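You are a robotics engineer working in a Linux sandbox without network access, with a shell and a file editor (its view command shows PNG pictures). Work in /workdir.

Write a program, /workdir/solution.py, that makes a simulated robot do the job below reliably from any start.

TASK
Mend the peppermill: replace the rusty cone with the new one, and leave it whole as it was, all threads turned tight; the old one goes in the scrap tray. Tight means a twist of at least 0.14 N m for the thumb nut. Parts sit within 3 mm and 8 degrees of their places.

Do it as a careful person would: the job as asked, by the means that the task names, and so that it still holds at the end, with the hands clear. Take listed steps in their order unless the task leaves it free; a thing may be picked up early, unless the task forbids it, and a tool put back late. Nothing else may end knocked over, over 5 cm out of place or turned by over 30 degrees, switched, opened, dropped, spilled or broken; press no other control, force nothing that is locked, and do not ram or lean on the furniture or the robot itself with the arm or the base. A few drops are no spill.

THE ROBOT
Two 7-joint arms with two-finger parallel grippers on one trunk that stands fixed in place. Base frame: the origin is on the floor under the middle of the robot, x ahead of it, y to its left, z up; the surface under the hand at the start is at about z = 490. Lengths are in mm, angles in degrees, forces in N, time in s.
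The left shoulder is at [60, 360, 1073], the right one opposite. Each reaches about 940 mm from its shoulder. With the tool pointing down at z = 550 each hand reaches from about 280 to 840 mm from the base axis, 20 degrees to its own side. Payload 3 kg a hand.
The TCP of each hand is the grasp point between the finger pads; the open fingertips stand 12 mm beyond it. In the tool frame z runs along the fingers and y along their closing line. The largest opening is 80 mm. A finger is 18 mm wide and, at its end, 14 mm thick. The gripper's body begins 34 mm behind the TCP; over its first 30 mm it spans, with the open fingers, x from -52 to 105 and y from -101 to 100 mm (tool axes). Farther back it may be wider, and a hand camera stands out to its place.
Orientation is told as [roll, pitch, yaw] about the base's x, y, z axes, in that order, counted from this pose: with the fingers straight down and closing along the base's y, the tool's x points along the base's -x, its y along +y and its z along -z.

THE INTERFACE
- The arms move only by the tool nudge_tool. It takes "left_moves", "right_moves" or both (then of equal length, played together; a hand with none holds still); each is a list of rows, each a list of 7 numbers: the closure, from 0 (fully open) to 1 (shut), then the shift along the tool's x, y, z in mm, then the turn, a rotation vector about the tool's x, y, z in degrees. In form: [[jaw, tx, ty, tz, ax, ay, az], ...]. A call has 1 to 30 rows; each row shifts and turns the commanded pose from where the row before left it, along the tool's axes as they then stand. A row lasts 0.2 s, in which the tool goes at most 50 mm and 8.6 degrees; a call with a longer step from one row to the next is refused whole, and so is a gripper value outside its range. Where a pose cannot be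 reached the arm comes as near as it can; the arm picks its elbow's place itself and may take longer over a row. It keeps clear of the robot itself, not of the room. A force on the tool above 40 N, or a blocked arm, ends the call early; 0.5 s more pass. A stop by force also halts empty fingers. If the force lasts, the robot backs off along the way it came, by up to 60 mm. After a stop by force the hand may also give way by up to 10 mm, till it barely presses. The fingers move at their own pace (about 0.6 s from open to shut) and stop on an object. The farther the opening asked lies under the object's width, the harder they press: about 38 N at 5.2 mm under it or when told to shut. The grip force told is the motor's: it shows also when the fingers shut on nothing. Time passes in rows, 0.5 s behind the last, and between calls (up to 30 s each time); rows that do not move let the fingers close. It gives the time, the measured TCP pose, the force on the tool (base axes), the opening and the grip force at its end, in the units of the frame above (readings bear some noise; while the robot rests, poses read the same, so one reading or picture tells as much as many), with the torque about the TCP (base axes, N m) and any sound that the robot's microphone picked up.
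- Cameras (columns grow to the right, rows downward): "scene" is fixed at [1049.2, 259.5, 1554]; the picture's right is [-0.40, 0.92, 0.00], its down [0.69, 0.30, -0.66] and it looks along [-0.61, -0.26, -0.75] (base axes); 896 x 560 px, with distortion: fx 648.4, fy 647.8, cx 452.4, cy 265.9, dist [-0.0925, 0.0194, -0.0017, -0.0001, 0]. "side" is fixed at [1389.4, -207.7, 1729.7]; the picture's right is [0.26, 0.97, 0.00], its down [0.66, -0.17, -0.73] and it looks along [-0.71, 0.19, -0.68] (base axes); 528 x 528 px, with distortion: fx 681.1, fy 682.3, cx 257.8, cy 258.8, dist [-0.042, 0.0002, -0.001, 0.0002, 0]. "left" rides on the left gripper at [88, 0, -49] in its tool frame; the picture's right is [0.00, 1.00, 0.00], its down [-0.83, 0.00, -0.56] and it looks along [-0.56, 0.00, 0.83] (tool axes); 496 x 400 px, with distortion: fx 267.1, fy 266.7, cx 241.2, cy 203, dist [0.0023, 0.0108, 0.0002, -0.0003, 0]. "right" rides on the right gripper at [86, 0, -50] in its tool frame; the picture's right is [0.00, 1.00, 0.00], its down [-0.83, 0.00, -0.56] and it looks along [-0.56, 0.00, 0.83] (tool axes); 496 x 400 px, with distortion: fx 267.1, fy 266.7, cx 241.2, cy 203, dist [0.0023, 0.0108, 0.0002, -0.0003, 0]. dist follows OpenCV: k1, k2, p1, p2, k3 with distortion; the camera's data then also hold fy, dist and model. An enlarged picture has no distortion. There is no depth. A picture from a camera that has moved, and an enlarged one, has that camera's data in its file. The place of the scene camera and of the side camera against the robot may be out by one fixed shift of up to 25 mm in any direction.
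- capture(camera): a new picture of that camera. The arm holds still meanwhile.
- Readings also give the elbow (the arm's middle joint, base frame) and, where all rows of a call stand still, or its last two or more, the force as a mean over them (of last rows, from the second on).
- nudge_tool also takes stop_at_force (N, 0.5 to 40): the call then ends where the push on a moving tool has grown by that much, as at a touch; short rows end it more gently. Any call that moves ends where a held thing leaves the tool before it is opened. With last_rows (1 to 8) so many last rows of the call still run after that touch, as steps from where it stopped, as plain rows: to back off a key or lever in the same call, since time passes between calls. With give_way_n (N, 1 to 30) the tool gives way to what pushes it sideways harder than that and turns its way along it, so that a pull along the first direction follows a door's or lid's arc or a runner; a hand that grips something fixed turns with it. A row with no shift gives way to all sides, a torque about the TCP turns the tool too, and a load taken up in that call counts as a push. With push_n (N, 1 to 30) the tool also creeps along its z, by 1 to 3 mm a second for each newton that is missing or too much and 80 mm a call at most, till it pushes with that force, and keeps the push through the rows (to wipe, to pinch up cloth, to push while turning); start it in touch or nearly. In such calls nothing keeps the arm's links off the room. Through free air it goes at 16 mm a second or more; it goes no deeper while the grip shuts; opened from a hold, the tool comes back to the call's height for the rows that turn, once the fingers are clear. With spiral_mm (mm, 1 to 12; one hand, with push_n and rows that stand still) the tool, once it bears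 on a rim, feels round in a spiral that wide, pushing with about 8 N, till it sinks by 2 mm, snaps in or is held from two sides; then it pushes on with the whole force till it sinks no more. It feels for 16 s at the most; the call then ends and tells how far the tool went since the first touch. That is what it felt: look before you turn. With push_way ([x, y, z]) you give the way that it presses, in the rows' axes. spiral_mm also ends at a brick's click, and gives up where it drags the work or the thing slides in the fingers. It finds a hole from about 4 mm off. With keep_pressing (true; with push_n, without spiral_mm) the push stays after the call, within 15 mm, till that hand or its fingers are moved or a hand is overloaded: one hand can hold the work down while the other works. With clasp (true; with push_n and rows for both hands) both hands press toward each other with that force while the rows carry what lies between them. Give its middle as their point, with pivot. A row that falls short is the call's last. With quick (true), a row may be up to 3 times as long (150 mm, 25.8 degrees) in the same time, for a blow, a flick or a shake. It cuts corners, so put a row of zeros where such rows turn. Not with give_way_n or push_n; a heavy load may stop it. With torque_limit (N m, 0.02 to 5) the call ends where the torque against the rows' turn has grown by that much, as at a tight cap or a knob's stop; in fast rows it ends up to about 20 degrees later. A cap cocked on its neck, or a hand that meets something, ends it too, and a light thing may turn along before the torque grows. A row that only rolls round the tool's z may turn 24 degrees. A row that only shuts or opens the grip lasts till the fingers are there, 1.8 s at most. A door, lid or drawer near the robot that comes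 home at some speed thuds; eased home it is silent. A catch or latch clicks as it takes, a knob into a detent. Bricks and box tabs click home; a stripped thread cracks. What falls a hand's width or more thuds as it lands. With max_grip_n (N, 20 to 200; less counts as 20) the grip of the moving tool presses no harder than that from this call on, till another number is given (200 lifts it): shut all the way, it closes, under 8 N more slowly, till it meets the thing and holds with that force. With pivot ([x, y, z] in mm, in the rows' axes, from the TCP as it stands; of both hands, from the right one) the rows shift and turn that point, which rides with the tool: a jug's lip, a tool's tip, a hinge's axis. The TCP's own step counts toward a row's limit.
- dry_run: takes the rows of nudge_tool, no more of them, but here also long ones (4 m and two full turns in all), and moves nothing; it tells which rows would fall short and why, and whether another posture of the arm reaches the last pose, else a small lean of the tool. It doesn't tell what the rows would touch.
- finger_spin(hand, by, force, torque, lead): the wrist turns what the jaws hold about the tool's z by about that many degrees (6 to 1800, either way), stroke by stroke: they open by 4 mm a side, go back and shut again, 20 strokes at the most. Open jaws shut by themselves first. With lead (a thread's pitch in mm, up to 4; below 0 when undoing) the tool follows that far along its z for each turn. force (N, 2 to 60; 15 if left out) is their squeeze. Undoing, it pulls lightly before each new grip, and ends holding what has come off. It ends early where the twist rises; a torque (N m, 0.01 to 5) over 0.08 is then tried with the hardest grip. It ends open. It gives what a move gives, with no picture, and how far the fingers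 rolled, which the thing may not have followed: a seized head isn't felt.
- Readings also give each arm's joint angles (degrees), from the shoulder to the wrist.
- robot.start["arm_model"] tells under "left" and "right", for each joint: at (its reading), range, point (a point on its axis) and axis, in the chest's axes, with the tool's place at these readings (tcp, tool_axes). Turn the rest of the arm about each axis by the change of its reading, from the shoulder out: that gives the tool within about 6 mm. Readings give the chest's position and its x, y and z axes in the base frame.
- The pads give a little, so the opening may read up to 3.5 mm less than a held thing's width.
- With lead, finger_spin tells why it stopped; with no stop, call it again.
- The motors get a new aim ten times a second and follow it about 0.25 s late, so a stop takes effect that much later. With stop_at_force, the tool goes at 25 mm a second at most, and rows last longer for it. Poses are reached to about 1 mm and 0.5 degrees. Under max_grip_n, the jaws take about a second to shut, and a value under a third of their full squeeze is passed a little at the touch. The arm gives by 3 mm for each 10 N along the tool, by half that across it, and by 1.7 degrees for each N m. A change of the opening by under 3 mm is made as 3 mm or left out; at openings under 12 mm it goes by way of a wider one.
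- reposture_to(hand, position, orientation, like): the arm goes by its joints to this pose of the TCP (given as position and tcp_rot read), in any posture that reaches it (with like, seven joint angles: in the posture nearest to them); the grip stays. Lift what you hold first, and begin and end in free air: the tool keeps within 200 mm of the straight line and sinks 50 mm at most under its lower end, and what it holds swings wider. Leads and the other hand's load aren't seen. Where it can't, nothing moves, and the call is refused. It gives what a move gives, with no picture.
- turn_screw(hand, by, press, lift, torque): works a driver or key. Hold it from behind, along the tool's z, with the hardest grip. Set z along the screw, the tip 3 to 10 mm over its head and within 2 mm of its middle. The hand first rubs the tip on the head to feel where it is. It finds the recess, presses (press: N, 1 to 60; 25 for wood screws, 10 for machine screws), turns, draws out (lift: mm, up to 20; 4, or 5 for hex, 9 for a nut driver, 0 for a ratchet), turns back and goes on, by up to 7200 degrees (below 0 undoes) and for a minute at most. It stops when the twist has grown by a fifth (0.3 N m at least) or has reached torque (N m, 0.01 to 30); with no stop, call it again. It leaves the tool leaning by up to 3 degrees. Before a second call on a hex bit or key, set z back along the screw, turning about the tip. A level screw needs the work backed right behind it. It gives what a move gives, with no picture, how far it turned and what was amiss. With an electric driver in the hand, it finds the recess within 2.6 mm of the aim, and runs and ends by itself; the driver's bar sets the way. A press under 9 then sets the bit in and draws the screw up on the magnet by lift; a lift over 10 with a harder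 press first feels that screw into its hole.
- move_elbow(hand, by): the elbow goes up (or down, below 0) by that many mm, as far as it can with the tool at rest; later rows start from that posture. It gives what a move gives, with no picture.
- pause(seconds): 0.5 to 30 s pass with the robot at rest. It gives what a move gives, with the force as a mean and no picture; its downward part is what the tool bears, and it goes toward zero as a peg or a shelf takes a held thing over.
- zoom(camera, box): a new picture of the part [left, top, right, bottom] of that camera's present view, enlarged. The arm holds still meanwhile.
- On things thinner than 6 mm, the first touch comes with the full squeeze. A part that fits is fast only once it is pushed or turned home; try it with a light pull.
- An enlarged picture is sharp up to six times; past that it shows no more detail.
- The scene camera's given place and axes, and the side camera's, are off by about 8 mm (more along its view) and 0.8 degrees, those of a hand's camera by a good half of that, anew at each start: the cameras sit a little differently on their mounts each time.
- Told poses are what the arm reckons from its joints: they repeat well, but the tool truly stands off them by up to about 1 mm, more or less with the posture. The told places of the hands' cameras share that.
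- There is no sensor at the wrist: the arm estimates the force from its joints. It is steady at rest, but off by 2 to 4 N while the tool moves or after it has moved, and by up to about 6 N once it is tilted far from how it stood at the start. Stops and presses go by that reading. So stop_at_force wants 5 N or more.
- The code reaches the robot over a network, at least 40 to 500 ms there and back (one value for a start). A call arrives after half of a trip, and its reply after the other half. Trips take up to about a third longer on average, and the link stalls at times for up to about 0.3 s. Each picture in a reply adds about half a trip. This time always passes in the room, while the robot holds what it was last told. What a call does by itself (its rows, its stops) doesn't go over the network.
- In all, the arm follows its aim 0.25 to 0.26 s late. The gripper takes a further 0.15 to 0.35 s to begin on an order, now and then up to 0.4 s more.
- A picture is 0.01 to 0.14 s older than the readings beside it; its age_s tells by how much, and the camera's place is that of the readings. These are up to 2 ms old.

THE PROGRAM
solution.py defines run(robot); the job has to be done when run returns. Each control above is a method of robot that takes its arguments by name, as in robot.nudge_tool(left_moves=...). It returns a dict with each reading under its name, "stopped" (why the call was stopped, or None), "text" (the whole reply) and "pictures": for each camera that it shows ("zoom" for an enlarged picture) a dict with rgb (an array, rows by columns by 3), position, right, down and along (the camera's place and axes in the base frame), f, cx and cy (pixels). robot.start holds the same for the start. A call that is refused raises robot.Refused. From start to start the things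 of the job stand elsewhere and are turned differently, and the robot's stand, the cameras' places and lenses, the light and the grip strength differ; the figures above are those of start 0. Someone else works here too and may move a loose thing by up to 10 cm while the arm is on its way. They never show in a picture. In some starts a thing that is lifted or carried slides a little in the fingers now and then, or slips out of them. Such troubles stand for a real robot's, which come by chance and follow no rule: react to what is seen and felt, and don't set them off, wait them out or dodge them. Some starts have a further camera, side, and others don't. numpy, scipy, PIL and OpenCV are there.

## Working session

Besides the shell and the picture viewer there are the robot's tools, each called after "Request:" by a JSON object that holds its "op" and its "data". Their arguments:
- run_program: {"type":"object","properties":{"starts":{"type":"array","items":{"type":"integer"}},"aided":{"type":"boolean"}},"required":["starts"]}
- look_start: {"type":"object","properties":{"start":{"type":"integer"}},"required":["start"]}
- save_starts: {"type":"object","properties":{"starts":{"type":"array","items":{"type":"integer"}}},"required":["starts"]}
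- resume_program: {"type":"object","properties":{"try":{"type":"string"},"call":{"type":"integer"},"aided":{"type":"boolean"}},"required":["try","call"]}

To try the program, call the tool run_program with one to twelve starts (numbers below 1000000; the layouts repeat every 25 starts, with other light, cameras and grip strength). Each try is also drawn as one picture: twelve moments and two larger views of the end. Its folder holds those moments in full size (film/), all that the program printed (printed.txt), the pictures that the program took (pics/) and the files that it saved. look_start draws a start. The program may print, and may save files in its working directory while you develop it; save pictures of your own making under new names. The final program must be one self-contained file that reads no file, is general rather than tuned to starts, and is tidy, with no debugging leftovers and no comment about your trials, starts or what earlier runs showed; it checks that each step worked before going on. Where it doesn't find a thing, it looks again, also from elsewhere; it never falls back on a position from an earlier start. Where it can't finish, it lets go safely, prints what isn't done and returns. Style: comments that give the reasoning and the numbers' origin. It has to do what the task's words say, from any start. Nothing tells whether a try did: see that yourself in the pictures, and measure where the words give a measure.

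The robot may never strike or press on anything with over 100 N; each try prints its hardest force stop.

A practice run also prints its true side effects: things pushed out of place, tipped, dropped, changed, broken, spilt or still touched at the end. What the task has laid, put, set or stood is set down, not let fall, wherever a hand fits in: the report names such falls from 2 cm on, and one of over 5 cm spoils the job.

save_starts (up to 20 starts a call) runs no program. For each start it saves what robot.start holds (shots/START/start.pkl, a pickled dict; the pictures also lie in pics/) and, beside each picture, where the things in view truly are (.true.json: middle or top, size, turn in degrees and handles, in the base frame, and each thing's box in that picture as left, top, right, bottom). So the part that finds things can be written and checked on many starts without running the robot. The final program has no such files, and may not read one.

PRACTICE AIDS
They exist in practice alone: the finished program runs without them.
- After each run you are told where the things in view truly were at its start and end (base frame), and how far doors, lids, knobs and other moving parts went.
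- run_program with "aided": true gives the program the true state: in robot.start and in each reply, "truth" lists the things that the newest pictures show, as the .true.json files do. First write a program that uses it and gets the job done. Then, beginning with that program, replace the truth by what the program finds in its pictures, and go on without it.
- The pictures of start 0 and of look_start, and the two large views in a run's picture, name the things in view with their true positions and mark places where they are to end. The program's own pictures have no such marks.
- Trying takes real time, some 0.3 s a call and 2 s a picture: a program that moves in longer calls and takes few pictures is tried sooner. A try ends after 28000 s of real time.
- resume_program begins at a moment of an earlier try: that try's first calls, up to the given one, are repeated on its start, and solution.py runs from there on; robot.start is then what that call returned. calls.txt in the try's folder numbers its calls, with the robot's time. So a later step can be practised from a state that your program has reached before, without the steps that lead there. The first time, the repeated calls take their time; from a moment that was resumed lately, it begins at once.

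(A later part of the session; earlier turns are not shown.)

```bash
cd /workdir && cat src/b2_parts.py src/c_vision.py
```

```text
def finger_blocks(opening):
    """The whole fingers in the tool frame; they thicken outward toward the palm."""
    return [Block((-half, side * opening / 2, z0), (half, side * (opening / 2 + thick), z1))
            for side in (-1, 1) for half, thick, z0, z1 in ((9, 15, -6, 12), (11, 27, -34, -6))]


# The rest of the hand as the fixed cameras show it, each part grown by 4 mm: the palm in two
# steps, a block on its back, the camera in two steps, and the wrist.
PALM = Shape(2.0, Block((-23, -104, -66), (23, 104, -31)), Block((-34, -104, -127), (34, 104, -63)),
             Block((-56, -20, -86), (0, 20, -42)), Block((0, -21, -102), (111, 21, -58)),
             Block((68, -21, -58), (101, 21, -46)), Block((-48, -48, -180), (48, 92, -106)))
BOARD = Shape(10.0, Block((-215, -150, 0), (215, 150, BOARD_THICKNESS),
                          frame(215, 150, BOARD_THICKNESS, 20) + frame(215, 150, 1, 20)))


def hand_points(opening):
    return np.vstack([PALM.points] + [block.surface(6.0) for block in finger_blocks(opening)])


def attitudes(yaws, pitches, rolls):
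    return [turn(z=yaw) @ turn(y=pitch) @ turn(x=roll)
            for yaw, pitch, roll in itertools.product(yaws, pitches, rolls)]


ALL_ROUND, ACROSS = tuple(range(0, 360, 15)), (0, 180)


@dataclass(eq=False)
class Thing:
    name: str
    shape: Shape
    attitudes: list       # samples of the ways in which it may come to lie
    seat: float = 0.0     # the height of its foot in the mill
    period: int = 360     # the turn after which it looks the same on the spindle
    grip: float = 0.0     # the TCP's height over its foot
    skews: tuple = ALL_ROUND   # yaws of the tool against it at which the fingers fit
    handles: tuple = ()   # (point, skews) of each shank or bar by which it can be carried
    rest: np.ndarray = field(default_factory=shift)   # how it stands on a level top
    waists: tuple = ()    # heights about which it can be flipped and look much the same

    def span(self, hold):
        """Middle and width of what is between the pads; they give by 0.8 mm in all."""
        x, y, z = apply(hold, self.shape.points).T
        y = y[(abs(x) < 9) & (abs(y) < 30) & (abs(z - 3) < 9)]
        return ((y.max() + y.min()) / 2, y.max() - y.min() - 0.8) if len(y) else (0.0, 0.0)

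    def clears(self, hold):
        """Whether nothing but the pads touches it when it is held like this."""
        points, width = apply(hold, self.shape.points), self.span(hold)[1]
        return width > 10 and all(block.gap(points).min() > 0
                                  for block in [*finger_blocks(width + 3), *PALM.pieces])


# The fingertips stand 12 mm beyond the TCP and are kept 1.5 mm or more over the part's foot.
# Bridge and cones are held higher, so that the palm stays over the spindle's tip.
nut = Thing('thumb nut', NUT, attitudes(range(0, 360, 20), [0], range(5, 180, 15)),
            156.0, 15, 14.5, handles=[((0, 0, 8), ALL_ROUND)], waists=(8.3,))
crank = Thing('crank', CRANK, attitudes(range(0, 360, 6), (-12, 0, 12), range(-80, 280, 20)),
              142.0, 360, 14.5, (0, -20, 20),
              [((KNOB, 0, 31), ALL_ROUND), ((0, 0, 8), ALL_ROUND), ((35, 0, 6), ACROSS)],
              shift(z=0.8) @ turn(y=2.5), waists=(7.0,))
# The wheel is the same on both faces.
wheel = Thing('setting wheel', WHEEL, attitudes(ALL_ROUND, [0], range(0, 91, 15)),
              132.0, 45, 13.5, handles=[((0, 0, 5), ALL_ROUND)])
bridge = Thing('bridge', BRIDGE, attitudes(range(0, 180, 6), range(-24, 25, 12), range(0, 360, 30)),
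               RIM, 180, 14.5, ACROSS, [((x, 0, 6), ACROSS) for x in (0, 27, -27, 44, -44)],
               waists=(3.0, 6.5))
old_cone, new_cone = (Thing(name, CONE, attitudes(range(0, 360, 12), [0], range(0, 136, 15)),
                            88.0, 15, 45.0, handles=[((0, 0, 39), ALL_ROUND)])
                      for name in ('rusty cone', 'new cone'))
tray = Thing('scrap tray', TRAY, attitudes(range(0, 180, 4), [0], [0]))
NUT_WIDTH = 26.2   # the opening that is read when the pads hold the nut
PITCH = 1.25       # of the spindle's M8 thread
THREAD = 7.5       # how far the nut rises from its seat till it is free


# --------------------------------------------------------------------------------------- vision

class View:
    """A picture with its camera. error leads from the camera's told pose to its true one."""

    def __init__(self, picture, error=np.eye(4)):
        self.told = shift(*picture['position'])
        self.told[:3, :3] = np.array([picture[k] for k in ('right', 'down', 'along')]).T
        self.pose = self.told @ error
        self.focal = np.array([picture['f'], picture.get('fy', picture['f'])])
        self.centre = np.array([picture['cx'], picture['cy']])
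        self.rgb = np.ascontiguousarray(picture['rgb'])
        if picture.get('dist') is not None:
            matrix = np.vstack([np.c_[np.diag(self.focal), self.centre], [0, 0, 1]])
            self.rgb = cv2.undistort(self.rgb, matrix, np.array(picture['dist'], float))
        self.limit = np.array(self.rgb.shape[1::-1]) - 1
        smooth = cv2.GaussianBlur(self.rgb.astype(np.float32), (0, 0), 1.0)
        self.gy, self.gx = np.gradient(smooth, axis=(0, 1))
        # Most pixels show no edge, so the median slope is that of the grain.
        self.grain = max(1.5, 2.5 * float(np.median(np.sqrt((self.gx**2 + self.gy**2).sum(2)))))
        self.fields = {}
        self.screens = []   # (shape, pose) of known things that may hide others

    def pixels(self, local):
        """The pixels of points that are given in the camera's frame."""
        return self.centre + self.focal * local[..., :2] / np.maximum(local[..., 2:], 1.0)

    def at_height(self, pixels, height):
        rays = np.c_[(pixels - self.centre) / self.focal, np.ones(len(pixels))]
        rays = rays @ self.pose[:3, :3].T
        return self.pose[:3, 3] + rays * (height - self.pose[2, 3]) / rays[:, 2:]

    def scale(self, point):
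        """Pixels per mm at a point."""
        return self.focal[0] / max(apply(inv(self.pose), point)[2], 1.0)

    def shows(self, pixels):
        return ((pixels > 2) & (pixels < self.limit - 2)).all(axis=-1)

    def colours(self, points):
        u, v = np.moveaxis(self.pixels(apply(inv(self.pose), points)), -1, 0)
        return np.stack([map_coordinates(self.rgb[..., c].astype(np.float32), [v, u], order=1)
                         for c in range(3)], -1)

    def field(self, blur):
        """Edge directions as complex numbers of twice the angle, whatever the contrast."""
        if blur not in self.fields:
            xx, yy, xy = ((a * b).sum(2) for a, b in
                          ((self.gx, self.gx), (self.gy, self.gy), (self.gx, self.gy)))
            level = cv2.dilate(xx + yy, np.ones((5, 5))) + self.grain**2
            parts = [cv2.GaussianBlur(v / level, (0, 0), blur) for v in (xx - yy, 2 * xy)]
            self.fields[blur] = np.pad(parts[0] + 1j * parts[1], 1).astype(np.complex64)
        return self.fields[blur]

    def field_at(self, blur, local):
        """The same at points in the camera's frame; it is zero outside the picture."""
        spots = np.clip(self.pixels(local.astype(np.float32)) + 1.5, 0, self.limit + 2).astype(int)
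        return self.field(blur)[spots[..., 1], spots[..., 0]]

    def project(self, local, points, directions):
        """The pixels of a shape's edge points, and the edges' normals in the picture."""
        pixels = self.pixels(apply(local, points))
        along = self.pixels(apply(local, points + 1e-3 * directions)) - pixels
        along /= np.linalg.norm(along, axis=1, keepdims=True) + 1e-12
        return pixels, along[:, ::-1] * [1, -1]

    def outline(self, shape, local, coarse=1.0):
        """The edges of a shape posed in the camera's frame: points, pixels, pixel normals."""
        points, directions = shape.edges(inv(local)[:3, 3], coarse)
        for screen, pose in self.screens:
            camera = inv(pose) @ self.pose
            seen = ~screen.hides(apply(camera @ local, points), camera[:3, 3])
            points, directions = points[seen], directions[seen]
        return points, *self.project(local, points, directions)

    def in_sight(self, shape, pose):
        """The share of a shape's edges that is in the picture and not behind other things."""
        local = inv(self.pose) @ pose
        return (self.shows(self.outline(shape, local)[1]).sum()
                / max(len(shape.edges(inv(local)[:3, 3])[0]), 1))

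    def edges_near(self, pixels, normals, reach):
        """The offset of the likeliest edge along each normal, and its weight from 0 to 1."""
        t = np.arange(-math.ceil(reach) - 1.0, math.ceil(reach) + 1.5, 0.5)
        spots = (pixels[:, None] + t[:, None] * normals[:, None]).astype(np.float32)
        gx, gy = (cv2.remap(g, spots, None, cv2.INTER_LINEAR) for g in (self.gx, self.gy))
        across = ((gx * normals[:, :1, None] + gy * normals[:, 1:, None]) ** 2).sum(2)
        total = (gx**2 + gy**2).sum(2)
        before, here, after = across[:, :-2], across[:, 1:-1], across[:, 2:]
        # An edge counts if it runs within 25 degrees of the model's.
        peak = (here >= before) & (here > after) & (here > 0.82 * total[:, 1:-1])
        weight = peak * here / (here + self.grain**2)
        best = (np.arange(len(pixels)), (weight * np.exp(-(t[1:-1] / reach) ** 2)).argmax(1))
        a, b, c = before[best], here[best], after[best]
        offset = t[1:-1][best[1]] + 0.25 * (a - c) / np.minimum(a - 2 * b + c, -1e-6)
        return np.clip(offset, t[0], t[-1]), weight[best] * self.shows(pixels)


COARSE, FINE = (3.0, 2.0), (1.5, 1.0, 0.6, 0.4)


def fit(sights, place, spread, reaches=FINE):
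    """Find the parameters that lay the shapes' edges on those of the pictures.

    sights lists (view, shape); place(parameters) gives each shape's pose in its camera's frame;
    spread is how far each parameter is expected to lie from zero. Each round looks for edges
    within its reach, in mm. Returns the parameters and the share of the edges that was found.
    """
    spread = np.array(spread, float)
    x = np.zeros(len(spread))
    for reach in reaches:
        matches = []
        for (view, shape), local in zip(sights, place(x)):
            scale = view.focal[0] / max(apply(local, shape.middle)[2], 1.0)
            points, pixels, normals = view.outline(shape, local)
            if len(points) < 20:
                return x, 0.0
            offset, weight = view.edges_near(pixels, normals, max(reach * scale, 4 * reach))
            # The models are good to about 0.15 mm, the edges in a picture to half a pixel.
            matches.append((view, points, pixels + offset[:, None] * normals, normals, weight,
                            max(0.15 * scale, 0.5)))

        def misfit(x):
            return np.concatenate([
                ((view.pixels(apply(local, points)) - target) * normals).sum(1) / noise
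                for (view, points, target, normals, _, noise), local in zip(matches, place(x))])

        found = np.concatenate([m[4] for m in matches])
        # Neighbouring points share their errors: a picture counts as 25 independent ones.
        worth = np.concatenate([m[4] * 25 / len(m[4]) for m in matches])
        error = misfit(x)
        slopes = np.array([(misfit(x + d) - error) / 0.01 for d in 0.01 * np.eye(len(x))]).T
        step = np.zeros(len(x))
        for _ in range(6):
            weight = worth / (1 + ((error + slopes @ step) / (3 * reach)) ** 2)
            step = -np.linalg.solve(slopes.T @ (weight[:, None] * slopes) + np.diag(spread**-2),
                                    slopes.T @ (weight * error) + x * spread**-2)
        x = x + step
    return x, float(np.mean(found * (abs(misfit(x)) < 2)))


def refine(view, shape, pose, spread, axes=np.eye(3)):
    """Fit one pose. spread holds for shifts along and turns about the axes (base by default)."""
    def moved(x):
        return (shift(*(pose[:3, 3] + axes @ x[:3])) @ turn(*(axes @ x[3:]))
                @ shift(*-pose[:3, 3]) @ pose)
    camera = inv(view.pose)
    x, share = fit([(view, shape)], lambda x: [camera @ moved(x)], spread)
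    return share, moved(x)


def template(normals):
    """The factors that turn a field's values into 1 where its edges have these normals."""
    return ((normals[:, 0] - 1j * normals[:, 1]) ** 2).astype(np.complex64)


def scan(view, shape, poses, half, ways=np.eye(3)[:2]):
    """Slide the shape from each pose by up to half along two ways; the best places come first."""
    camera, hits = inv(view.pose), []
    for pose in poses:
        points, pixels, normals = view.outline(shape, camera @ pose, coarse=2.0)
        if view.shows(pixels).sum() < 10:
            continue
        # The wider the scan, the more the edges are blurred: some 50 x 50 slides always cover it.
        scale = view.scale(apply(pose, shape.middle))
        blur = max(1.0, round(max(0.6 * min(shape.step, 1.5), half / 30) * scale * 2) / 2)
        ticks = np.linspace(-half, half, 1 + 2 * math.ceil(half * scale / blur / 1.2))
        slides = np.stack(np.meshgrid(ticks, ticks), -1).reshape(-1, 2) @ ways
        local = apply(camera @ pose, points) + (slides @ camera[:3, :3].T)[:, None]
        score = (view.field_at(blur, local) @ template(normals)).real / len(points)
        hits.append((float(score.max()) * math.sqrt(blur), shift(*slides[score.argmax()]) @ pose))
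    return [pose for _, pose in sorted(hits, key=lambda hit: -hit[0])]


def best_of(hits):
    return max(hits, key=lambda hit: hit[0])


def locate(view, shape, poses, half, spread, axes=np.eye(3), tries=3):
    """The best fit (share of edges found, pose) near the poses, sliding in the axes' x-y plane."""
    hits = scan(view, shape, poses, half, axes.T[:2])[:tries]
    return best_of([(0.0, poses[0]), *(refine(view, shape, pose, spread, axes) for pose in hits)])


def sweep(view, thing, point, half):
    """The twelve likeliest poses of a thing that lies any way within half mm of a point.

    The picture's edges are sorted into twelve directions and mapped onto the level plane through
    the point. There a slide of the thing is a plain shift, so all slides are scored at once.
    """
    shape, camera = thing.shape, inv(view.pose)
    cell = shape.size / 24
    slides, width = math.ceil(half / cell), cell * view.scale(point)
    ticks = np.arange(-slides - 48, slides + 49) * cell
    plane = point + np.stack(np.meshgrid(ticks, ticks, [0], indexing='ij'), -1)[:, :, 0]
    spots = view.pixels(apply(camera, plane)).astype(np.float32) + 1
    # Each edge is widened by about a cell, since the attitudes are only samples.
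    disc = cv2.getStructuringElement(cv2.MORPH_ELLIPSE, (1 + 2 * round(0.7 * width),) * 2)
    layers = []
    for way in np.exp(-2j * np.pi * np.arange(12) / 12).astype(np.complex64):
        layer = cv2.dilate(np.maximum((view.field(1.0) * way).real, 0) ** 2, disc)
        layer = cv2.GaussianBlur(layer, (0, 0), width / 2)
        layers.append(cv2.remap(layer, spots, None, cv2.INTER_LINEAR))
    windows = sliding_window_view(np.array(layers), (1 + 2 * slides,) * 2, axis=(1, 2))

    hits = []
    for attitude in thing.attitudes:
        pose = shift(*point) @ attitude @ shift(*-shape.middle)
        edges = shape.edges(apply(inv(pose), view.pose[:3, 3]), 1.5 * cell / shape.step)
        pixels, normals = view.project(camera @ pose, *edges)
        cells = np.clip((view.at_height(pixels, point[2]) - point)[:, :2] / cell + 48.5, 0, 96)
        ways = np.round(np.arctan2(normals[:, 1], normals[:, 0]) * 12 / np.pi) % 12
        keys = np.c_[ways, cells].astype(int)
        # Edges that fall together count once. Chance alone gives about 0.1 for each.
        keys = keys[np.unique(keys // 2, axis=0, return_index=True)[1]]
        score = (windows[tuple(keys.T)].mean(axis=0) - 0.1) * math.sqrt(len(keys))
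        best = np.array(np.unravel_index(score.argmax(), score.shape))
        hits.append((score.max(), shift(*(best - slides) * cell) @ pose))

    marks = shape.middle + shape.size * np.array([[0, 0, 0], [0, 0, 1], [not shape.round, 0, 0]])
    found = []
    for _, pose in sorted(hits, key=lambda hit: -hit[0]):
        if len(found) < 12 and all(np.linalg.norm(apply(pose - other, marks), axis=1).max()
                                   > 0.4 * shape.size for other in found):
            found.append(pose)
    return found


def triangulate(first, second, thing, pose):
    """Fit a pose that the first view suggests to both. Returns the share found and the pose."""
    shape, camera, other = thing.shape, inv(first.pose), inv(second.pose)
    turns = [0.2, 0.2, 10] if thing is tray else [10, 10, 10]   # the tray always stands level
    # The sweep is good to two of its cells.
    swung = [pose @ turn(z=swing) for swing in ([0] if shape.round else [0, -2, 2])]
    pose = next(iter(scan(first, shape, swung, shape.size / 12)), pose)
    x, _ = fit([(first, shape)], lambda x: [camera @ varied(pose, x)], [8, 8, 8, *turns],
               COARSE + FINE[:-1])
    pose = varied(pose, x)
    # One view leaves the distance open.
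    ray = apply(pose, shape.middle) - first.pose[:3, 3]
    ways = np.outer([1, 0], ray / np.linalg.norm(ray))
    pose = next(iter(scan(second, shape, [pose], 25, ways)), pose)
    # The last three parameters allow for the arm's own error between the two views.
    x, share = fit([(first, shape), (second, shape)],
                   lambda x: [camera @ shift(*x[6:]) @ varied(pose, x),
                              other @ shift(*-x[6:]) @ varied(pose, x)],
                   [4, 4, 4, *turns, 0.3, 0.3, 0.3], COARSE + FINE)
    return share, varied(pose, x)


def has_colour(thing, view, pose):
    """Whether the colour at a pose may be the thing's, for those whose outline can mislead."""
    colour = np.median(view.colours(apply(pose, thing.shape.points * [0.85, 0.85, 1])), axis=0)
    if thing is bridge:   # any straight edge is like it, but it is under 0.3 as bright as the ground
        return colour.max() < 0.45 * np.median(view.rgb.max(axis=2))
    # Rust shows 1.6 times as much red as green or more, steel 1.3 times where it mirrors wood.
    return thing.shape is not CONE or (colour[0] > 1.45 * colour[1]) == (thing is old_cone)


def blue_bowls(view):
    """Where the mill's blue hopper may be, as rough middles of its rim; the largest comes first."""
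    red, green, blue = np.moveaxis(cv2.blur(view.rgb, (3, 3)) + 6.0, -1, 0)
    mask = ((blue > 1.3 * green) & (blue > 1.6 * red)).astype(np.uint8)
    mask = cv2.morphologyEx(mask, cv2.MORPH_OPEN, np.ones((3, 3)))
    count, labels, stats, middles = cv2.connectedComponentsWithStats(mask)
    found, used = [], np.zeros(count, bool)
    for label in sorted(range(1, count), key=lambda k: -stats[k, cv2.CC_STAT_AREA])[:5]:
        if used[label] or stats[label, cv2.CC_STAT_AREA] < 60:
            continue
        # Bridge and crank cut the bowl into several patches.
        near = np.linalg.norm(middles - middles[label], axis=1) < stats[label, 2:4].max()
        used |= near
        rows, columns = np.nonzero(near[labels] & (labels > 0))
        rays = np.c_[(np.c_[columns, rows] - view.centre) / view.focal, np.ones(len(rows))]
        rays /= np.linalg.norm(rays, axis=1, keepdims=True)
        # Seen head-on from any side, the bowl is as wide as its rim, which gives its distance.
        facing = Rotation.align_vectors([[0, 0, 1]], [rays.mean(axis=0)])[0]
        rays = facing.apply(rays)
        middle, radius = cv2.minEnclosingCircle((rays[:, :2] / rays[:, 2:]).astype(np.float32))
        local = facing.inv().apply([*middle, 1.0]) * HOPPER_RADIUS / radius
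        found.append(apply(view.pose, local))
    # The job is set out on a table in front of the robot.
    return [rim for rim in found if 250 < rim[0] < 1150 and abs(rim[1]) < 750 and rim[2] > 450]


def oddities(view, size, height):
    """Where unknown things stand out from the ground, as points at a height, and how much."""
    scale = view.focal[0] / (view.pose[2, 3] - height)
    ground = cv2.medianBlur(view.rgb, min(2 * int(1.75 * size * scale) + 1, 255))
    odd = np.abs(np.log((view.rgb + 12.0) / (ground + 12.0))).max(axis=2).astype(np.float32)
    known = np.zeros(odd.shape, np.uint8)
    for shape, pose in view.screens:
        for piece in shape.pieces:
            pixels = view.pixels(apply(inv(view.pose) @ pose, piece.surface(8.0)))
            cv2.fillConvexPoly(known, cv2.convexHull(pixels.clip(-9999, 9999).astype(np.int32)), 1)
    odd[cv2.dilate(known, np.ones((7, 7))) > 0] = 0
    # The opening takes out what is as thin as a groove in the table.
    odd = cv2.morphologyEx(odd, cv2.MORPH_OPEN, np.ones((3, 3)))
    odd = cv2.GaussianBlur(odd, (0, 0), 5 * scale)
    window = np.ones((1 + 2 * int(min(size, 30) * scale),) * 2)
    # The grain of the wood differs from its surroundings by up to a fifth.
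    rows, columns = np.nonzero((odd == cv2.dilate(odd, window)) & (odd > 0.22))
    return view.at_height(np.c_[columns, rows], height), odd[rows, columns]
```

```bash
cd /workdir && cat src/d_arm.py
```

```text
# ------------------------------------------------------------------------------------------ arm

DOWN = np.diag([-1.0, 1.0, -1.0, 1.0])   # the tool at roll, pitch and yaw zero


def tool(position, yaw, lean=(0.0, 0.0)):
    """A tool pose: fingers down, turned by yaw, then leaned by a level rotation vector."""
    return shift(*position) @ turn(*lean) @ turn(z=yaw) @ DOWN


class Arm:
    """One arm. Rows count from the commanded pose, so that is kept here as aim."""

    def __init__(self, robot, side):
        self.robot, self.side = robot, side
        self.shoulder = np.array([60.0, 360.0 if side == 'left' else -360.0, 1073.0])
        low, high = robot.start['arm_model'][side]['range'][6]
        self.roll_middle, self.roll_half = (low + high) / 2, (high - low) / 2
        self.read(robot.start)
        self.aim = self.home = self.pose
        self.asked = min(self.opening, 80.0)

    def read(self, reply):
        angles = reply[f'{self.side}_tcp_rot']
        self.pose = shift(*reply[f'{self.side}_position'])
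        self.pose[:3, :3] = Rotation.from_euler('xyz', angles, degrees=True).as_matrix()
        self.pose = self.pose @ DOWN
        self.opening = reply[f'{self.side}_opening']
        self.elbow = np.array(reply[f'{self.side}_elbow'])
        self.torque = np.array(reply[f'{self.side}_wrist_torque'])

    def middle_yaw(self, position):
        """The yaw at which the last joint is in the middle of its range."""
        return bearing(position - self.shoulder) + self.roll_middle

    def coordinates(self, pose):
        """Position, yaw and lean of a pose, with the yaw counted as the last joint runs."""
        axis = np.cross([0, 0, -1], pose[:3, 2])
        lean = axis[:2] / max(np.linalg.norm(axis), 1e-9) * tilt(pose @ DOWN)
        middle = self.middle_yaw(pose[:3, 3])
        yaw = bearing((turn(*-lean) @ pose @ DOWN)[:3, 0])
        return np.array([*pose[:3, 3], middle + wrap(yaw - middle), *lean])

    def wrist(self, pose):
        """By the arm's model the wrist lies 210 mm behind the TCP and 88 mm off the tool's axis."""
        axis = pose[:3, 2]
        behind = pose[:3, 3] - 210 * axis
        inward = np.cross(np.cross(axis, self.shoulder - behind), axis)
        return behind + 88 * inward / np.linalg.norm(inward)

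    def slack(self, pose):
        """How far a pose lies within reach: the stretched arm carries the wrist 719 mm out."""
        return 719 - np.linalg.norm(self.wrist(pose) - self.shoulder)

    def reaches(self, pose):
        off = abs(self.coordinates(pose)[3] - self.middle_yaw(pose[:3, 3]))
        return self.slack(pose) > 0 and off < self.roll_half - 12

    def within_reach(self, pose, margin=12.0):
        """The pose, drawn in level toward the shoulder as far as needed."""
        while self.slack(pose) < margin and apart(pose, shift(*self.shoulder)) > 300:
            inward = (self.shoulder - pose[:3, 3])[:2]
            pose = shift(*(2 * inward / np.linalg.norm(inward))) @ pose
        return pose

    def play(self, poses, **options):
        """Run one row to each pose. Returns why the arm stopped short, or None."""
        for first in range(0, len(poses), 30):
            rows = []
            for pose in poses[first:first + 30]:
                step = inv(self.aim) @ pose
                angles = Rotation.from_matrix(step[:3, :3]).as_rotvec(degrees=True)
                rows.append([1 - self.asked / 80, *step[:3, 3].tolist(), *angles.tolist()])
                self.aim = pose
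            reply = self.robot.nudge_tool(**{f'{self.side}_moves': rows}, **options)
            self.read(reply)
            if reply['stopped'] or 'push_n' in options:
                self.aim = self.pose
            if reply['stopped']:
                return reply['stopped']
        return None

    def line(self, start, goal, step=45.0, angle=8.0):
        """Poses from start to goal, with a shorter step at each end for a gentle start and stop."""
        a, b = self.coordinates(start), self.coordinates(goal)
        swing = abs(b[3] - a[3]) + np.linalg.norm(b[4:] - a[4:])
        count = math.ceil(max(np.linalg.norm(b[:3] - a[:3]) / step, swing / angle, 1e-6))
        shares = np.append((np.arange(count) + 0.5) / count, 1.0)
        return [tool(c[:3], c[3], c[4:]) for c in a + shares[:, None] * (b - a)]

    def move(self, *goals):
        """Go through free air, resting at each goal so that the lagging arm cuts no corner."""
        poses = []
        for start, goal in zip((self.aim, *goals), goals):
            if not np.allclose(start, goal, atol=0.01):
                poses += self.line(start, goal) + [goal]
        stopped = self.play(poses + [goals[-1]])
        # One reading may be a millimetre short of settled, but their mean is the true aim.
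        aim, reading = self.coordinates(self.aim), self.coordinates(self.pose)
        c = aim + (reading - aim) * (0.2 if np.abs(reading - aim).max() < 3 else 1.0)
        self.aim = tool(c[:3], c[3], c[4:])
        return stopped

    def feel(self, goal, force=6.0, speed=25.0):
        """Go slowly toward the goal until the push grows by force. Returns why it stopped."""
        poses = self.line(self.aim, goal, step=speed * 0.2, angle=2.0)
        stopped = self.play(poses, stop_at_force=force)
        way = goal[:3, 3] - poses[0][:3, 3]
        if stopped and np.linalg.norm(way) > 0.1:
            # The aim now lies on the line, as far along as the tool got.
            left = (goal[:3, 3] - self.pose[:3, 3]) @ way / (way @ way)
            self.aim = shift(*(-left * way)) @ goal
        return stopped

    def swivel(self):
        """How far the elbow has swung aside from the top, about the line from shoulder to wrist."""
        line = self.wrist(self.pose) - self.shoulder
        now, top = np.cross(line, self.elbow - self.shoulder), np.cross(line, [0, 0, 1])
        return math.degrees(math.atan2(np.linalg.norm(np.cross(now, top)), now @ top))

    def reset(self):
        """Go back by the joints to the pose and the posture in which the arm began."""
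        position, orientation, joints = (self.robot.start[f'{self.side}_{reading}']
                                         for reading in ('position', 'tcp_rot', 'joint angles'))
        with contextlib.suppress(self.robot.Refused):
            self.read(self.robot.reposture_to(hand=self.side, position=position,
                                              orientation=orientation, like=joints))
            self.aim = self.home

    def grip(self, opening):
        """Set the fingers in a call of its own: they begin late, and must be done before a move."""
        self.asked = opening
        self.play([self.aim])
```

```bash
cd /workdir && cat src/e_eyes.py
```

```text
# ------------------------------------------------------------------------- seeing and getting about

FOUND = 0.45   # the share of a model's edges that has to show for a thing to count as found
GLIMPSED = 0.3   # the same for a thing that is known to be there, and may be half hidden
LIKELY = 0.4   # the same over two views; bare table or another thing gives up to 0.35
SURE = 0.52    # from this share on, a search does not try further places
LEVEL = 6.0    # a thing that leans less than this counts as standing
LOOK_HEIGHT = RIM + 120.0   # the TCP over the mill's foot for a look: any held part clears the tip


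class Bench:
    """What is known of the things on the table, and the looks and paths that go with it."""

    def __init__(self, robot):
        self.robot = robot
        self.arm = Arm(robot, 'left')
        self.lens = View(robot.start['pictures']['left'])
        self.mount = inv(self.arm.pose) @ self.lens.told
        self.error = np.eye(4)
        self.mill = self.board = None
        self.stack = {}    # the parts on the spindle, each with its pose in the mill's frame
        self.loose = {}    # the things on the table, each with its pose
        self.lost = {}     # the things that have to be looked for, each with its last known pose
        self.searches = 0
        self.held = None   # the part in the fingers
        self.hold = None   # its pose in the tool frame
        self.grip_width = 0.0
        self.makeshift = False   # whether the present hold only serves to lay the part down
        self.nut_bias = None   # how much too high the pictures show the nut
        self.bare = None   # gives the distance from points to the edge of the bare table top
        self.spots = []    # where a part may be laid

    def place(self, part):
        return self.mill @ self.stack[part]

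    def things(self, but=()):
        """Shape and pose of everything that stands on the table or sits on the spindle."""
        known = [(part.shape, self.place(part)) for part in self.stack if part not in but]
        known += [(thing.shape, pose) for thing, pose in self.loose.items() if thing not in but]
        return known + [(shape, pose) for shape, pose in ((MILL, self.mill), (BOARD, self.board))
                        if pose is not None and shape not in but]

    def table(self):
        return self.mill[2, 3] - BOARD_THICKNESS

    def gaps(self, points, but=()):
        """The distances of points from the table and from all that is on it."""
        return np.min([points[:, 2] - self.table()]
                      + [shape.gap(apply(inv(at), points)) for shape, at in self.things(but)], 0)

    def clearance(self, pose, opening, load=True):
        """The least gap between the hand at this pose, with its load, and anything else."""
        points = hand_points(opening)
        if self.held and load:
            points = np.vstack([points, apply(self.hold, self.held.shape.points)])
        # The wrist's housing fits into a ball of 80 mm radius.
        return min(self.gaps(apply(pose, points)).min(),
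                   self.gaps(self.arm.wrist(pose)[None])[0] - 80)

    def move(self, *goals):
        self.heed(self.arm.move(*goals))

    def heed(self, stopped):
        """After a move that had to run to its end."""
        self.check_fingers()
        if stopped:
            raise Setback(f'the arm was stopped: {stopped}')

    def check_fingers(self):
        if self.held and self.arm.opening < self.grip_width - 4:
            part, self.held = self.held, None
            self.lost[part] = self.arm.pose @ self.hold
            raise Setback(f'the {part.name} slipped out of the fingers')

    def travel(self, goal):
        """Go to a pose in free air, and arrive there with the elbow up.

        Near the robot the elbow may swing aside and stay there, which cramps the joints. Turning
        the hand alone swings it by up to 40 degrees.
        """
        self.cross(goal)
        if self.arm.swivel() > 45 or not alike(self.arm.pose, goal):
            # Cramped like that, the arm has to fold before it can rise.
            self.cross(tool((*self.arm.home[:2, 3], self.mill[2, 3] + LOOK_HEIGHT), 0))
            self.move(self.arm.home)
            self.arm.reset()
            self.cross(goal)
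        if not alike(self.arm.pose, goal):
            raise Setback('the arm fell short of its goal')

    def cross(self, goal):
        """Up, across and down. It crosses as low as is safe, so that a slip would fall little."""
        ends = (self.arm.aim, goal)
        opening = max(self.arm.opening, self.arm.asked)
        lowest = max(pose[2, 3] for pose in ends)
        for height in np.arange(lowest, max(lowest, self.mill[2, 3] + 280) + 1, 15):
            a, b = (self.arm.within_reach(shift(z=height - pose[2, 3]) @ pose, 0) for pose in ends)
            if all(self.clearance(pose, opening) > 12 for pose in self.arm.line(a, b, step=20)):
                break
        self.move(a, b, goal)

    def look(self, points, margin, but=()):
        """An enlarged picture that shows these points and margin mm around them."""
        local = apply(inv(self.arm.pose @ self.mount @ self.error), points)
        pixels = self.lens.pixels(local)
        extra = margin * self.lens.focal[0] / max(local[:, 2].mean(), 50.0)
        low = np.clip(pixels.min(axis=0) - extra, 0, self.lens.limit)
        high = np.clip(pixels.max(axis=0) + extra, 0, self.lens.limit)
        # The box keeps the picture's proportions, and more than six times shows nothing new.
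        half = self.lens.limit / 2 * np.clip(((high - low) / self.lens.limit).max(), 1 / 6, 1)
        middle = np.clip((low + high) / 2, half, self.lens.limit - half)
        box = np.round([*(middle - half), *(middle + half)]).astype(int).tolist()
        view = View(self.robot.zoom(camera='left', box=box)['pictures']['zoom'], self.error)
        if tray in but:   # its outline is strong, and the soft shadows along it must not count
            view.grain = max(view.grain, 8.0)
        view.screens = [(Shape(4.0, *finger_blocks(self.arm.opening)), self.arm.pose)]
        view.screens += [(shape, pose) for shape, pose in self.things(but) if shape is not BOARD]
        if self.held and self.held not in but:
            view.screens.append((self.held.shape, self.arm.pose @ self.hold))
        return view

    def vantage(self, point, height, swing=0.0):
        """A tool pose from which the camera, 88 mm behind the TCP, sees the point well."""
        # It stays off the robot's trunk and off the waiting right hand.
        point = np.maximum(point + [0, 0, height], (350, -280, 0))
        return self.arm.within_reach(tool(point, bearing(point - self.arm.shoulder) + swing))

    # ----- the mill

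    def spot_mill(self, view, height=None):
        """The mill's pose from its blue bowl and its edges; its yaw is good up to quarter turns."""
        best = (0.0, None)
        eye = view.pose[:3, 3]
        for rim in blue_bowls(view):
            if height is None:
                stretches = np.arange(0.86, 1.07, 0.02)
            else:
                stretches = [(height + RIM - eye[2]) / (rim[2] - eye[2])]
            poses = [shift(*(eye + (rim - eye) * stretch)) @ shift(z=-RIM) @ turn(z=yaw)
                     for stretch in stretches for yaw in range(0, 90, 5)]
            spread = [5, 5, 10 if height is None else 0.3, 0.1, 0.1, 5]
            best = best_of([best, locate(view, MILL, poses, 9, spread, tries=5)])
        return best[1] if best[0] > 0.35 else None

    def first_sight(self):
        """Find the mill from high up: where the cameras first showed blue, else all over."""
        height = self.arm.pose[2, 3]
        guesses = [rim for picture in self.robot.start['pictures'].values()
                   for rim in blue_bowls(View(picture))[:1]]
        for x, y, *_ in guesses + [(x, y) for x in (700, 500) for y in (150, -100, 400)]:
            self.move(self.arm.within_reach(tool((x - 60, y, height), 0)))
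            picture = self.robot.capture(camera='left')['pictures']['left']
            for rim in blue_bowls(View(picture)):
                view = self.look([rim - [0, 0, 20]], 115)
                pose = self.spot_mill(view)
                if pose is not None:
                    return view, pose
        raise Failure('the mill was not found')

    def calibrate(self):
        """Find the mill and, together with it, how the camera truly sits on the hand.

        The camera may be 12 mm off its told place, and a bore leaves a play of 0.4 mm. Views of
        the mill from three sides show the level part of that error and the camera's turn; the
        finger pads show the part along the fingers.
        """
        view, pose = self.first_sight()
        self.mill = pose
        views, poses = [view], [pose]
        for swing in (0, 130, -130):
            over = self.mill[:3, 3] + [0, 0, LOOK_HEIGHT + 15]
            self.travel(self.arm.within_reach(tool(over, self.arm.middle_yaw(over) + swing)))
            view = self.look(self.mill_top(), 25, but=[MILL])
            pose = self.spot_mill(view)
            if pose is None or apart(pose, self.mill) > 35:
                raise Setback('the mill was not where it had been seen')
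            views.append(view)
            poses.append(pose)

        # A first guess: the shift of the camera that makes the views agree on the mill's place.
        rows = [np.c_[np.eye(3), -view.told[:3, :3]] for view in views] + [np.eye(6)[3:] / 20]
        guess = np.linalg.lstsq(np.vstack(rows), np.concatenate([p[:3, 3] for p in poses]
                                                                + [np.zeros(3)]), rcond=None)[0]
        mill, error = shift(*guess[:3]) @ turn(z=bearing(pose[:3, 0])), shift(*guess[3:])
        sights = [(view, MILL) for view in views]
        spread = [8, 8, 8, 0.7, 0.7, 0.7, 8, 8, 8, 0.02, 0.02, 3]

        def place(x):
            camera = inv(varied(error, x[:6]))
            return [camera @ (inv(view.told) @ varied(mill, x[6:]) if shape is MILL
                              else inv(self.mount)) for view, shape in sights]

        x, _ = fit(sights, place, spread, (4, 3, 2, 1, 0.6))
        mill, error = varied(mill, x[6:]), varied(error, x[:6])

        self.error = error
        self.travel(self.arm.within_reach(tool(over, self.arm.middle_yaw(over))))
        rises = []
        for opening in (20.0, 40.0):
            self.arm.grip(opening)
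            pads = fingers(self.arm.opening)
            view = self.look(apply(self.arm.pose, pads.points), 14)
            view.screens = []
            starts = [shift(z=dz) @ self.arm.pose for dz in np.arange(-14, 14.1, 0.5)]
            share, pose = locate(view, pads, starts, 1.5, [1, 1, 3, 0.1, 0.1, 0.1])
            if share < FOUND:
                raise Setback('the finger pads were not seen')
            rises.append(pose[2, 3] - self.arm.pose[2, 3])
            sights.append((view, pads))
        # Pads that seem too high mean a camera, and with it a mill, that lie lower.
        lower = shift(z=-np.mean(rises))
        mill, error = lower @ mill, inv(view.told) @ lower @ view.told @ error
        x, share = fit(sights, place, spread)
        if share < FOUND:
            raise Setback('the views of the mill disagree')
        self.mill, self.error = self.level(varied(mill, x[6:])), varied(error, x[:6])

    @staticmethod
    def level(pose):
        return shift(*pose[:3, 3]) @ turn(z=bearing(pose[:3, 0]))

    def mill_top(self):
        return apply(self.mill, [(x, y, 85) for x in (-64, 64) for y in (-64, 64)]
                     + [(0, 0, SPINDLE_TIP + 14)])

    def see_mill(self):
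        """Renew the mill's pose from where the hand is. Returns the picture."""
        view = self.look(self.mill_top(), 3, but=[MILL])
        poses = [self.mill @ turn(z=yaw) for yaw in (0, -4, 4, -8, 8, -12, 12)]
        share, pose = locate(view, MILL, poses, 5, [3, 3, 0.3, 0.05, 0.05, 5], tries=2)
        if share < GLIMPSED:
            self.find_mill_again()
            raise Setback('the mill had been moved')
        self.mill = self.level(pose)
        return view

    def find_mill_again(self):
        if not self.held:   # the fingers may be shut on the nut, and would lift the mill by it
            self.arm.grip(NUT_WIDTH + 30)
        self.move(self.arm.within_reach(shift(z=self.mill[2, 3] + 300 - self.arm.aim[2, 3])
                                        @ self.arm.aim))
        for swing in (0, -100, 70):
            self.travel(self.vantage(self.mill[:3, 3], 330, swing))
            view = self.look([self.mill[:3, 3] + [0, 0, RIM]], 200, but=[MILL, *self.stack])
            pose = self.spot_mill(view, self.mill[2, 3])
            if pose is not None:
                old = bearing(self.mill[:3, 0])
                self.mill = shift(*pose[:3, 3]) @ turn(z=old + wrap(bearing(pose[:3, 0]) - old, 90))
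                return
        raise Failure('the mill was not found again')

    def see_on_spindle(self, view, part, yaws, rises):
        """The best fit of a part on the spindle: share of edges found, pose in the mill's frame."""
        screens = view.screens
        view.screens = [s for s in screens if s[0] not in (part.shape, MILL)] + [(MILL, self.mill)]
        poses = [self.mill @ shift(z=part.seat + rise) @ turn(z=yaw)
                 for yaw in yaws for rise in rises]
        # A loose crank sags by some degrees, the other parts stay level.
        lean = 2.5 if part is crank else 0.5
        share, pose = locate(view, part.shape, poses, 0.3, [0.2, 0.2, 1, lean, lean, 4])
        view.screens = screens
        local = inv(self.mill) @ pose
        return share, shift(z=local[2, 3]) @ turn(z=bearing(local[:3, 0]))

    def see_nut(self):
        """Renew the mill's pose and the nut's height on it. Returns its rise over the seat."""
        share, pose = self.see_on_spindle(self.see_mill(), nut, [0], np.arange(-1, 10, 0.4))
        if share < GLIMPSED:
            if self.rise() > THREAD - 2:   # so far up, it may have fallen off
                self.lost[nut] = self.place(nut)
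                del self.stack[nut]
            raise Setback('the thumb nut was not seen on the spindle')
        if self.nut_bias is None:   # at the first look it is still tight on its seat
            self.nut_bias = pose[2, 3] - nut.seat
        self.stack[nut] = shift(z=-self.nut_bias) @ pose
        return self.rise()

    def rise(self):
        return self.stack[nut][2, 3] - nut.seat

    def see_crank(self):
        """Renew the crank's yaw. The nut or a finger may hide its arm, so try other sides."""
        corners = apply(self.mill, [(x, y, crank.seat + 20) for x in (-75, 75) for y in (-75, 75)])
        for swing in (None, 100, -60):
            if swing:
                self.travel(self.vantage(self.mill[:3, 3], LOOK_HEIGHT + 15, swing))
            view = self.look(corners, 0, but=[crank])
            share, pose = self.see_on_spindle(view, crank, range(0, 360, 3), [0])
            if share > FOUND:
                self.stack[crank] = shift(z=crank.seat) @ turn(z=bearing(pose[:3, 0]))
                return
        raise Setback('the crank was not seen on the spindle')

    def see_hold(self):
        """Renew the held part's pose. Between the pads it can slide, and swing about their line."""
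        part, pose = self.held, self.arm.pose @ self.hold
        points = part.shape.points[np.hypot(*part.shape.points[:, :2].T) < 60]
        view = self.look(apply(pose, points), 8, but=[part])
        axes = self.arm.pose[:3, [2, 0, 1]]
        share, seen = refine(view, part.shape, pose, [0.5, 0.5, 0.5, 2, 0.5, 1], axes)
        poses = [self.arm.pose @ turn(y=swing) @ self.hold for swing in range(-18, 19, 3)]
        other, slid = locate(view, part.shape, poses, 7, [3, 3, 0.5, 2, 0.5, 4], axes)
        if other > share + 0.05:
            share, seen = other, slid
        if share < GLIMPSED:
            self.makeshift = True
            raise Setback(f'the {part.name} was not seen in the fingers')
        self.hold = inv(self.arm.pose) @ seen

    # ----- the table

    def survey(self):
        """Find the green board, and map the bare table top between it and the robot."""
        x, y, top = self.mill[:3, 3]
        self.travel(tool((x - 230, y + 40, top + 380), 0))
        view = View(self.robot.capture(camera='left')['pictures']['left'], self.error)
        cell, origin = 4.0, np.array([x - 400, y - 480])
        grid = origin + cell * np.stack(np.meshgrid(np.arange(190), np.arange(240)), -1)

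        def colours(height):
            return np.log(view.colours(np.dstack([grid, 0 * grid[..., 0] + height])) + 4)

        red, green, blue = np.moveaxis(colours(top), -1, 0)
        mask = ((green - red > 0.15) & (green - blue > -0.1)).astype(np.uint8)
        patches = cv2.findContours(cv2.morphologyEx(mask, cv2.MORPH_OPEN, np.ones((3, 3))),
                                   cv2.RETR_EXTERNAL, cv2.CHAIN_APPROX_NONE)[0]
        patches = [patch for patch in patches if cv2.contourArea(patch) * cell**2 > 4000]
        if not patches:
            raise Setback('the board was not seen')
        middle, sides, yaw = cv2.minAreaRect(np.vstack(patches))
        rough = (shift(*(origin + cell * np.array(middle)), self.table())
                 @ turn(z=yaw if sides[0] > sides[1] else yaw + 90))
        view.screens = self.things()
        share, pose = locate(view, BOARD, [rough @ turn(z=swing) for swing in (-1, 0, 1)], 8,
                             [3, 3, 0.1, 0.01, 0.01, 1])
        self.board = pose if share > FOUND else rough

        # Bare wood is what looks like the strip just around the board; its grooves are narrow.
        colour = cv2.medianBlur(colours(self.table()), 5)
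        gap = BOARD.gap(apply(inv(self.board), np.dstack([grid, 0 * red + top - 1])))
        unlike = colour - np.median(colour[(gap > 20) & (gap < 60)], axis=0)
        wood = ((abs(unlike[..., 0] - unlike[..., 1]) < 0.12) & (abs(unlike[..., 1]) < 0.4)
                & (abs(unlike[..., 1] - unlike[..., 2]) < 0.25) & (gap > 0))
        room = cell * cv2.distanceTransform(np.pad(wood, 1).astype(np.uint8), cv2.DIST_L2, 3)
        self.bare = lambda points: map_coordinates(
            room, ((points[:, :2] - origin) / cell + 1).T[::-1], order=1)
        # The robot's side of the mill comes first: a part that rolls off there stays in reach.
        self.spots = sorted(grid[::4, ::4][room[1:-1:4, 1:-1:4] > 40],
                            key=lambda spot: np.linalg.norm(spot - [x - 150, y + 40]))

    # ----- loose things

    def in_tray(self, part):
        if part not in self.loose or tray not in self.loose:
            return False
        x, y, _ = apply(inv(self.loose[tray]) @ self.loose[part], part.shape.middle)
        return abs(x) < 41.6 and abs(y) < 51.6

    def see_close(self, thing, pose, half):
        """The thing's pose within half mm of this one, from an enlarged picture, or None."""
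        view = self.look(apply(pose, thing.shape.points), half, but=[thing])
        upright = thing.shape.round and tilt(pose) < LEVEL
        swings = [0] if upright else np.arange(-16, 17, 4)
        lean = 0.3 if upright or thing is tray else 3.0
        poses = [shift(*pose[:3, 3]) @ turn(z=swing) @ shift(*-pose[:3, 3]) @ pose
                 for swing in swings]
        share, pose = locate(view, thing.shape, poses, half, [5, 5, 0.5, lean, lean, 5])
        return pose if share > FOUND and view.in_sight(thing.shape, pose) > 0.5 else None

    def two_sides(self, point, size):
        """Two tool poses whose cameras stand well apart and see past the mill to this point."""
        ring = point + size * np.array([(0, 0, 0), (1, 0, 0), (0, 1, 0), (-1, 0, 0), (0, -1, 0)])

        def sight(pose):
            camera = pose @ self.mount
            hidden = MILL.hides(apply(inv(self.mill), ring), apply(inv(self.mill), camera[:3, 3]))
            shown = self.lens.shows(self.lens.pixels(apply(inv(camera), ring)))
            return 0.1 + np.mean(shown & ~hidden)

        poses = [self.vantage(np.array([*point[:2], self.mill[2, 3]]), LOOK_HEIGHT + 15, swing)
                 for swing in sorted(range(-150, 151, 30), key=abs)]
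        return max(itertools.combinations(filter(self.arm.reaches, poses), 2),
                   key=lambda pair: math.prod(map(sight, pair))
                   * min(apart(*(pose @ self.mount for pose in pair)), 145))

    def rate(self, thing, views, pose):
        """Fit a suggested pose to two views. Returns how well it does, and the fitted pose."""
        share, pose = triangulate(*views, thing, pose)
        if not any(has_colour(thing, view, pose) for view in views):
            return 0.0, pose
        share *= min(1, *(2 * view.in_sight(thing.shape, pose) for view in views))
        # It rests on something or hangs on the spindle, and it cannot lie inside another thing,
        # though it may have pushed a loose one aside a little.
        points = apply(pose, thing.shape.points)
        gaps = self.gaps(points)
        floating = gaps.min() if apart(pose, self.mill) > 4 else 0
        sunk = -self.gaps(points, but=self.loose).min()
        return share - 0.04 * (max(floating, sunk, 2) - 2) - np.mean(gaps < -2), pose

    def see_lying(self, thing, point):
        """The best fit (score, pose) of a thing that lies any way at about this point."""
        shape, views = thing.shape, []
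        half = shape.size + 18
        for pose in self.two_sides(point, shape.size):
            self.travel(pose)
            views.append(self.look([point], half + 0.7 * shape.size, but=[thing]))
        score, pose = best_of(self.rate(thing, pair, pose) for pair in (views, views[::-1])
                              for pose in sweep(pair[0], thing, point, half))
        twins = [pose @ shift(z=2 * waist) @ turn(x=180) for waist in thing.waists]
        score, pose = best_of([(score, pose), *(self.rate(thing, views, twin) for twin in twins)])
        if tilt(pose @ inv(thing.rest)) < LEVEL:
            pose = self.level(pose @ inv(thing.rest)) @ thing.rest
        # The two views give its height to 2 mm; those of table, board and tray are known better.
        gap = self.gaps(apply(pose, shape.points), but=[MILL, *self.stack]).min()
        return score, shift(z=-np.clip(gap, -2, 2) if gap < 5 else 0) @ pose

    def clues(self, thing, middle, fallen):
        """Where the thing may be, by a wide picture of this point; the likeliest place first."""
        points, strength = oddities(self.look([middle], 1000), thing.shape.size, middle[2] + 8)
        if fallen:   # known things are left out of that picture, but it may lie on or in them
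            nooks = [*apply(self.mill, [(x, y, RIM - 6) for x in (-30, 30) for y in (-30, 30)]),
                     apply(self.mill, (0, 0, SPINDLE_TIP))]
            if tray in self.loose:
                nooks.append(apply(self.loose[tray], (0, 0, 18)))
            points, strength = np.vstack([points, *nooks]), np.r_[strength, [0.3] * len(nooks)]
        distance = np.linalg.norm((points - middle)[:, :2], axis=1)
        order = np.argsort(-np.minimum(strength, 0.8) / (100 + distance))
        return points[order][distance[order] < 270][:10]

    def follow_clues(self, thing, middle, fallen, tried):
        """Yield the fits (score, pose) of a thing at the clues around a point, from two sides."""
        for swing in (0, -130):
            self.travel(self.vantage(middle, 300, swing))
            for point in self.clues(thing, middle, fallen):
                if all(np.linalg.norm(point - old) > 0.7 * thing.shape.size for old in tried):
                    tried.append(point)
                    score, pose = self.see_lying(thing, point)
                    yield score, pose
                    if score > GLIMPSED:   # a look that is centred on it may show more
                        yield self.see_lying(thing, apply(pose, thing.shape.middle))

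    def search(self, thing, around, fallen=True):
        """Look for a thing near a pose, then farther out."""
        self.searches += 1
        if self.searches > 36:
            raise Failure(f'the {thing.name} keeps getting lost')
        self.loose.pop(thing, None)
        self.lost[thing] = around
        best, tried = (LIKELY, None), []
        sure = SURE - 0.05 * (thing is new_cone)   # its skirt mirrors the ground, and hardly shows
        for offset in (0, 0), (0, 250), (0, -250), (-220, 0), (200, 0), (-220, 300), (-220, -300):
            middle = np.array([*(around[:2, 3] + offset), self.mill[2, 3]])
            if apart(shift(*middle), shift(*self.arm.shoulder)) > 1000:
                continue
            for hit in self.follow_clues(thing, middle, fallen, tried):
                best = best_of([best, hit])
                if best[0] > sure:
                    break
            if best[1] is not None:
                # Of the turns in which it looks the same, the nearest to the old one is likeliest.
                turns = [best[1] @ turn(z=yaw) for yaw in range(0, 360, thing.period)]
                self.loose[thing] = max(turns, key=lambda pose: pose[:3, 0] @ around[:3, 0])
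                del self.lost[thing]
                return
        raise Failure(f'the {thing.name} was not found')

    def find_lost(self, part):
        """A part that slipped may have slid back down the spindle, or lie on the table."""
        last = self.lost[part]
        self.loose.pop(part, None)
        self.arm.grip(40.0)
        if apart(last, self.mill) < 100:
            self.travel(self.vantage(self.mill[:3, 3], LOOK_HEIGHT))
            self.see_mill()
            seats = [self.mill @ shift(z=part.seat) @ turn(z=yaw) for yaw in range(0, 360, 90)]
            view = self.look(np.vstack([apply(seat, part.shape.points) for seat in seats]), 10)
            yaws = range(0, part.period, 3) if part in (crank, bridge) else [0]
            share, pose = self.see_on_spindle(view, part, yaws, [0] if part is crank else range(10))
            if share > FOUND:
                self.stack[part] = pose
                del self.lost[part]
                return
        self.search(part, last)
```

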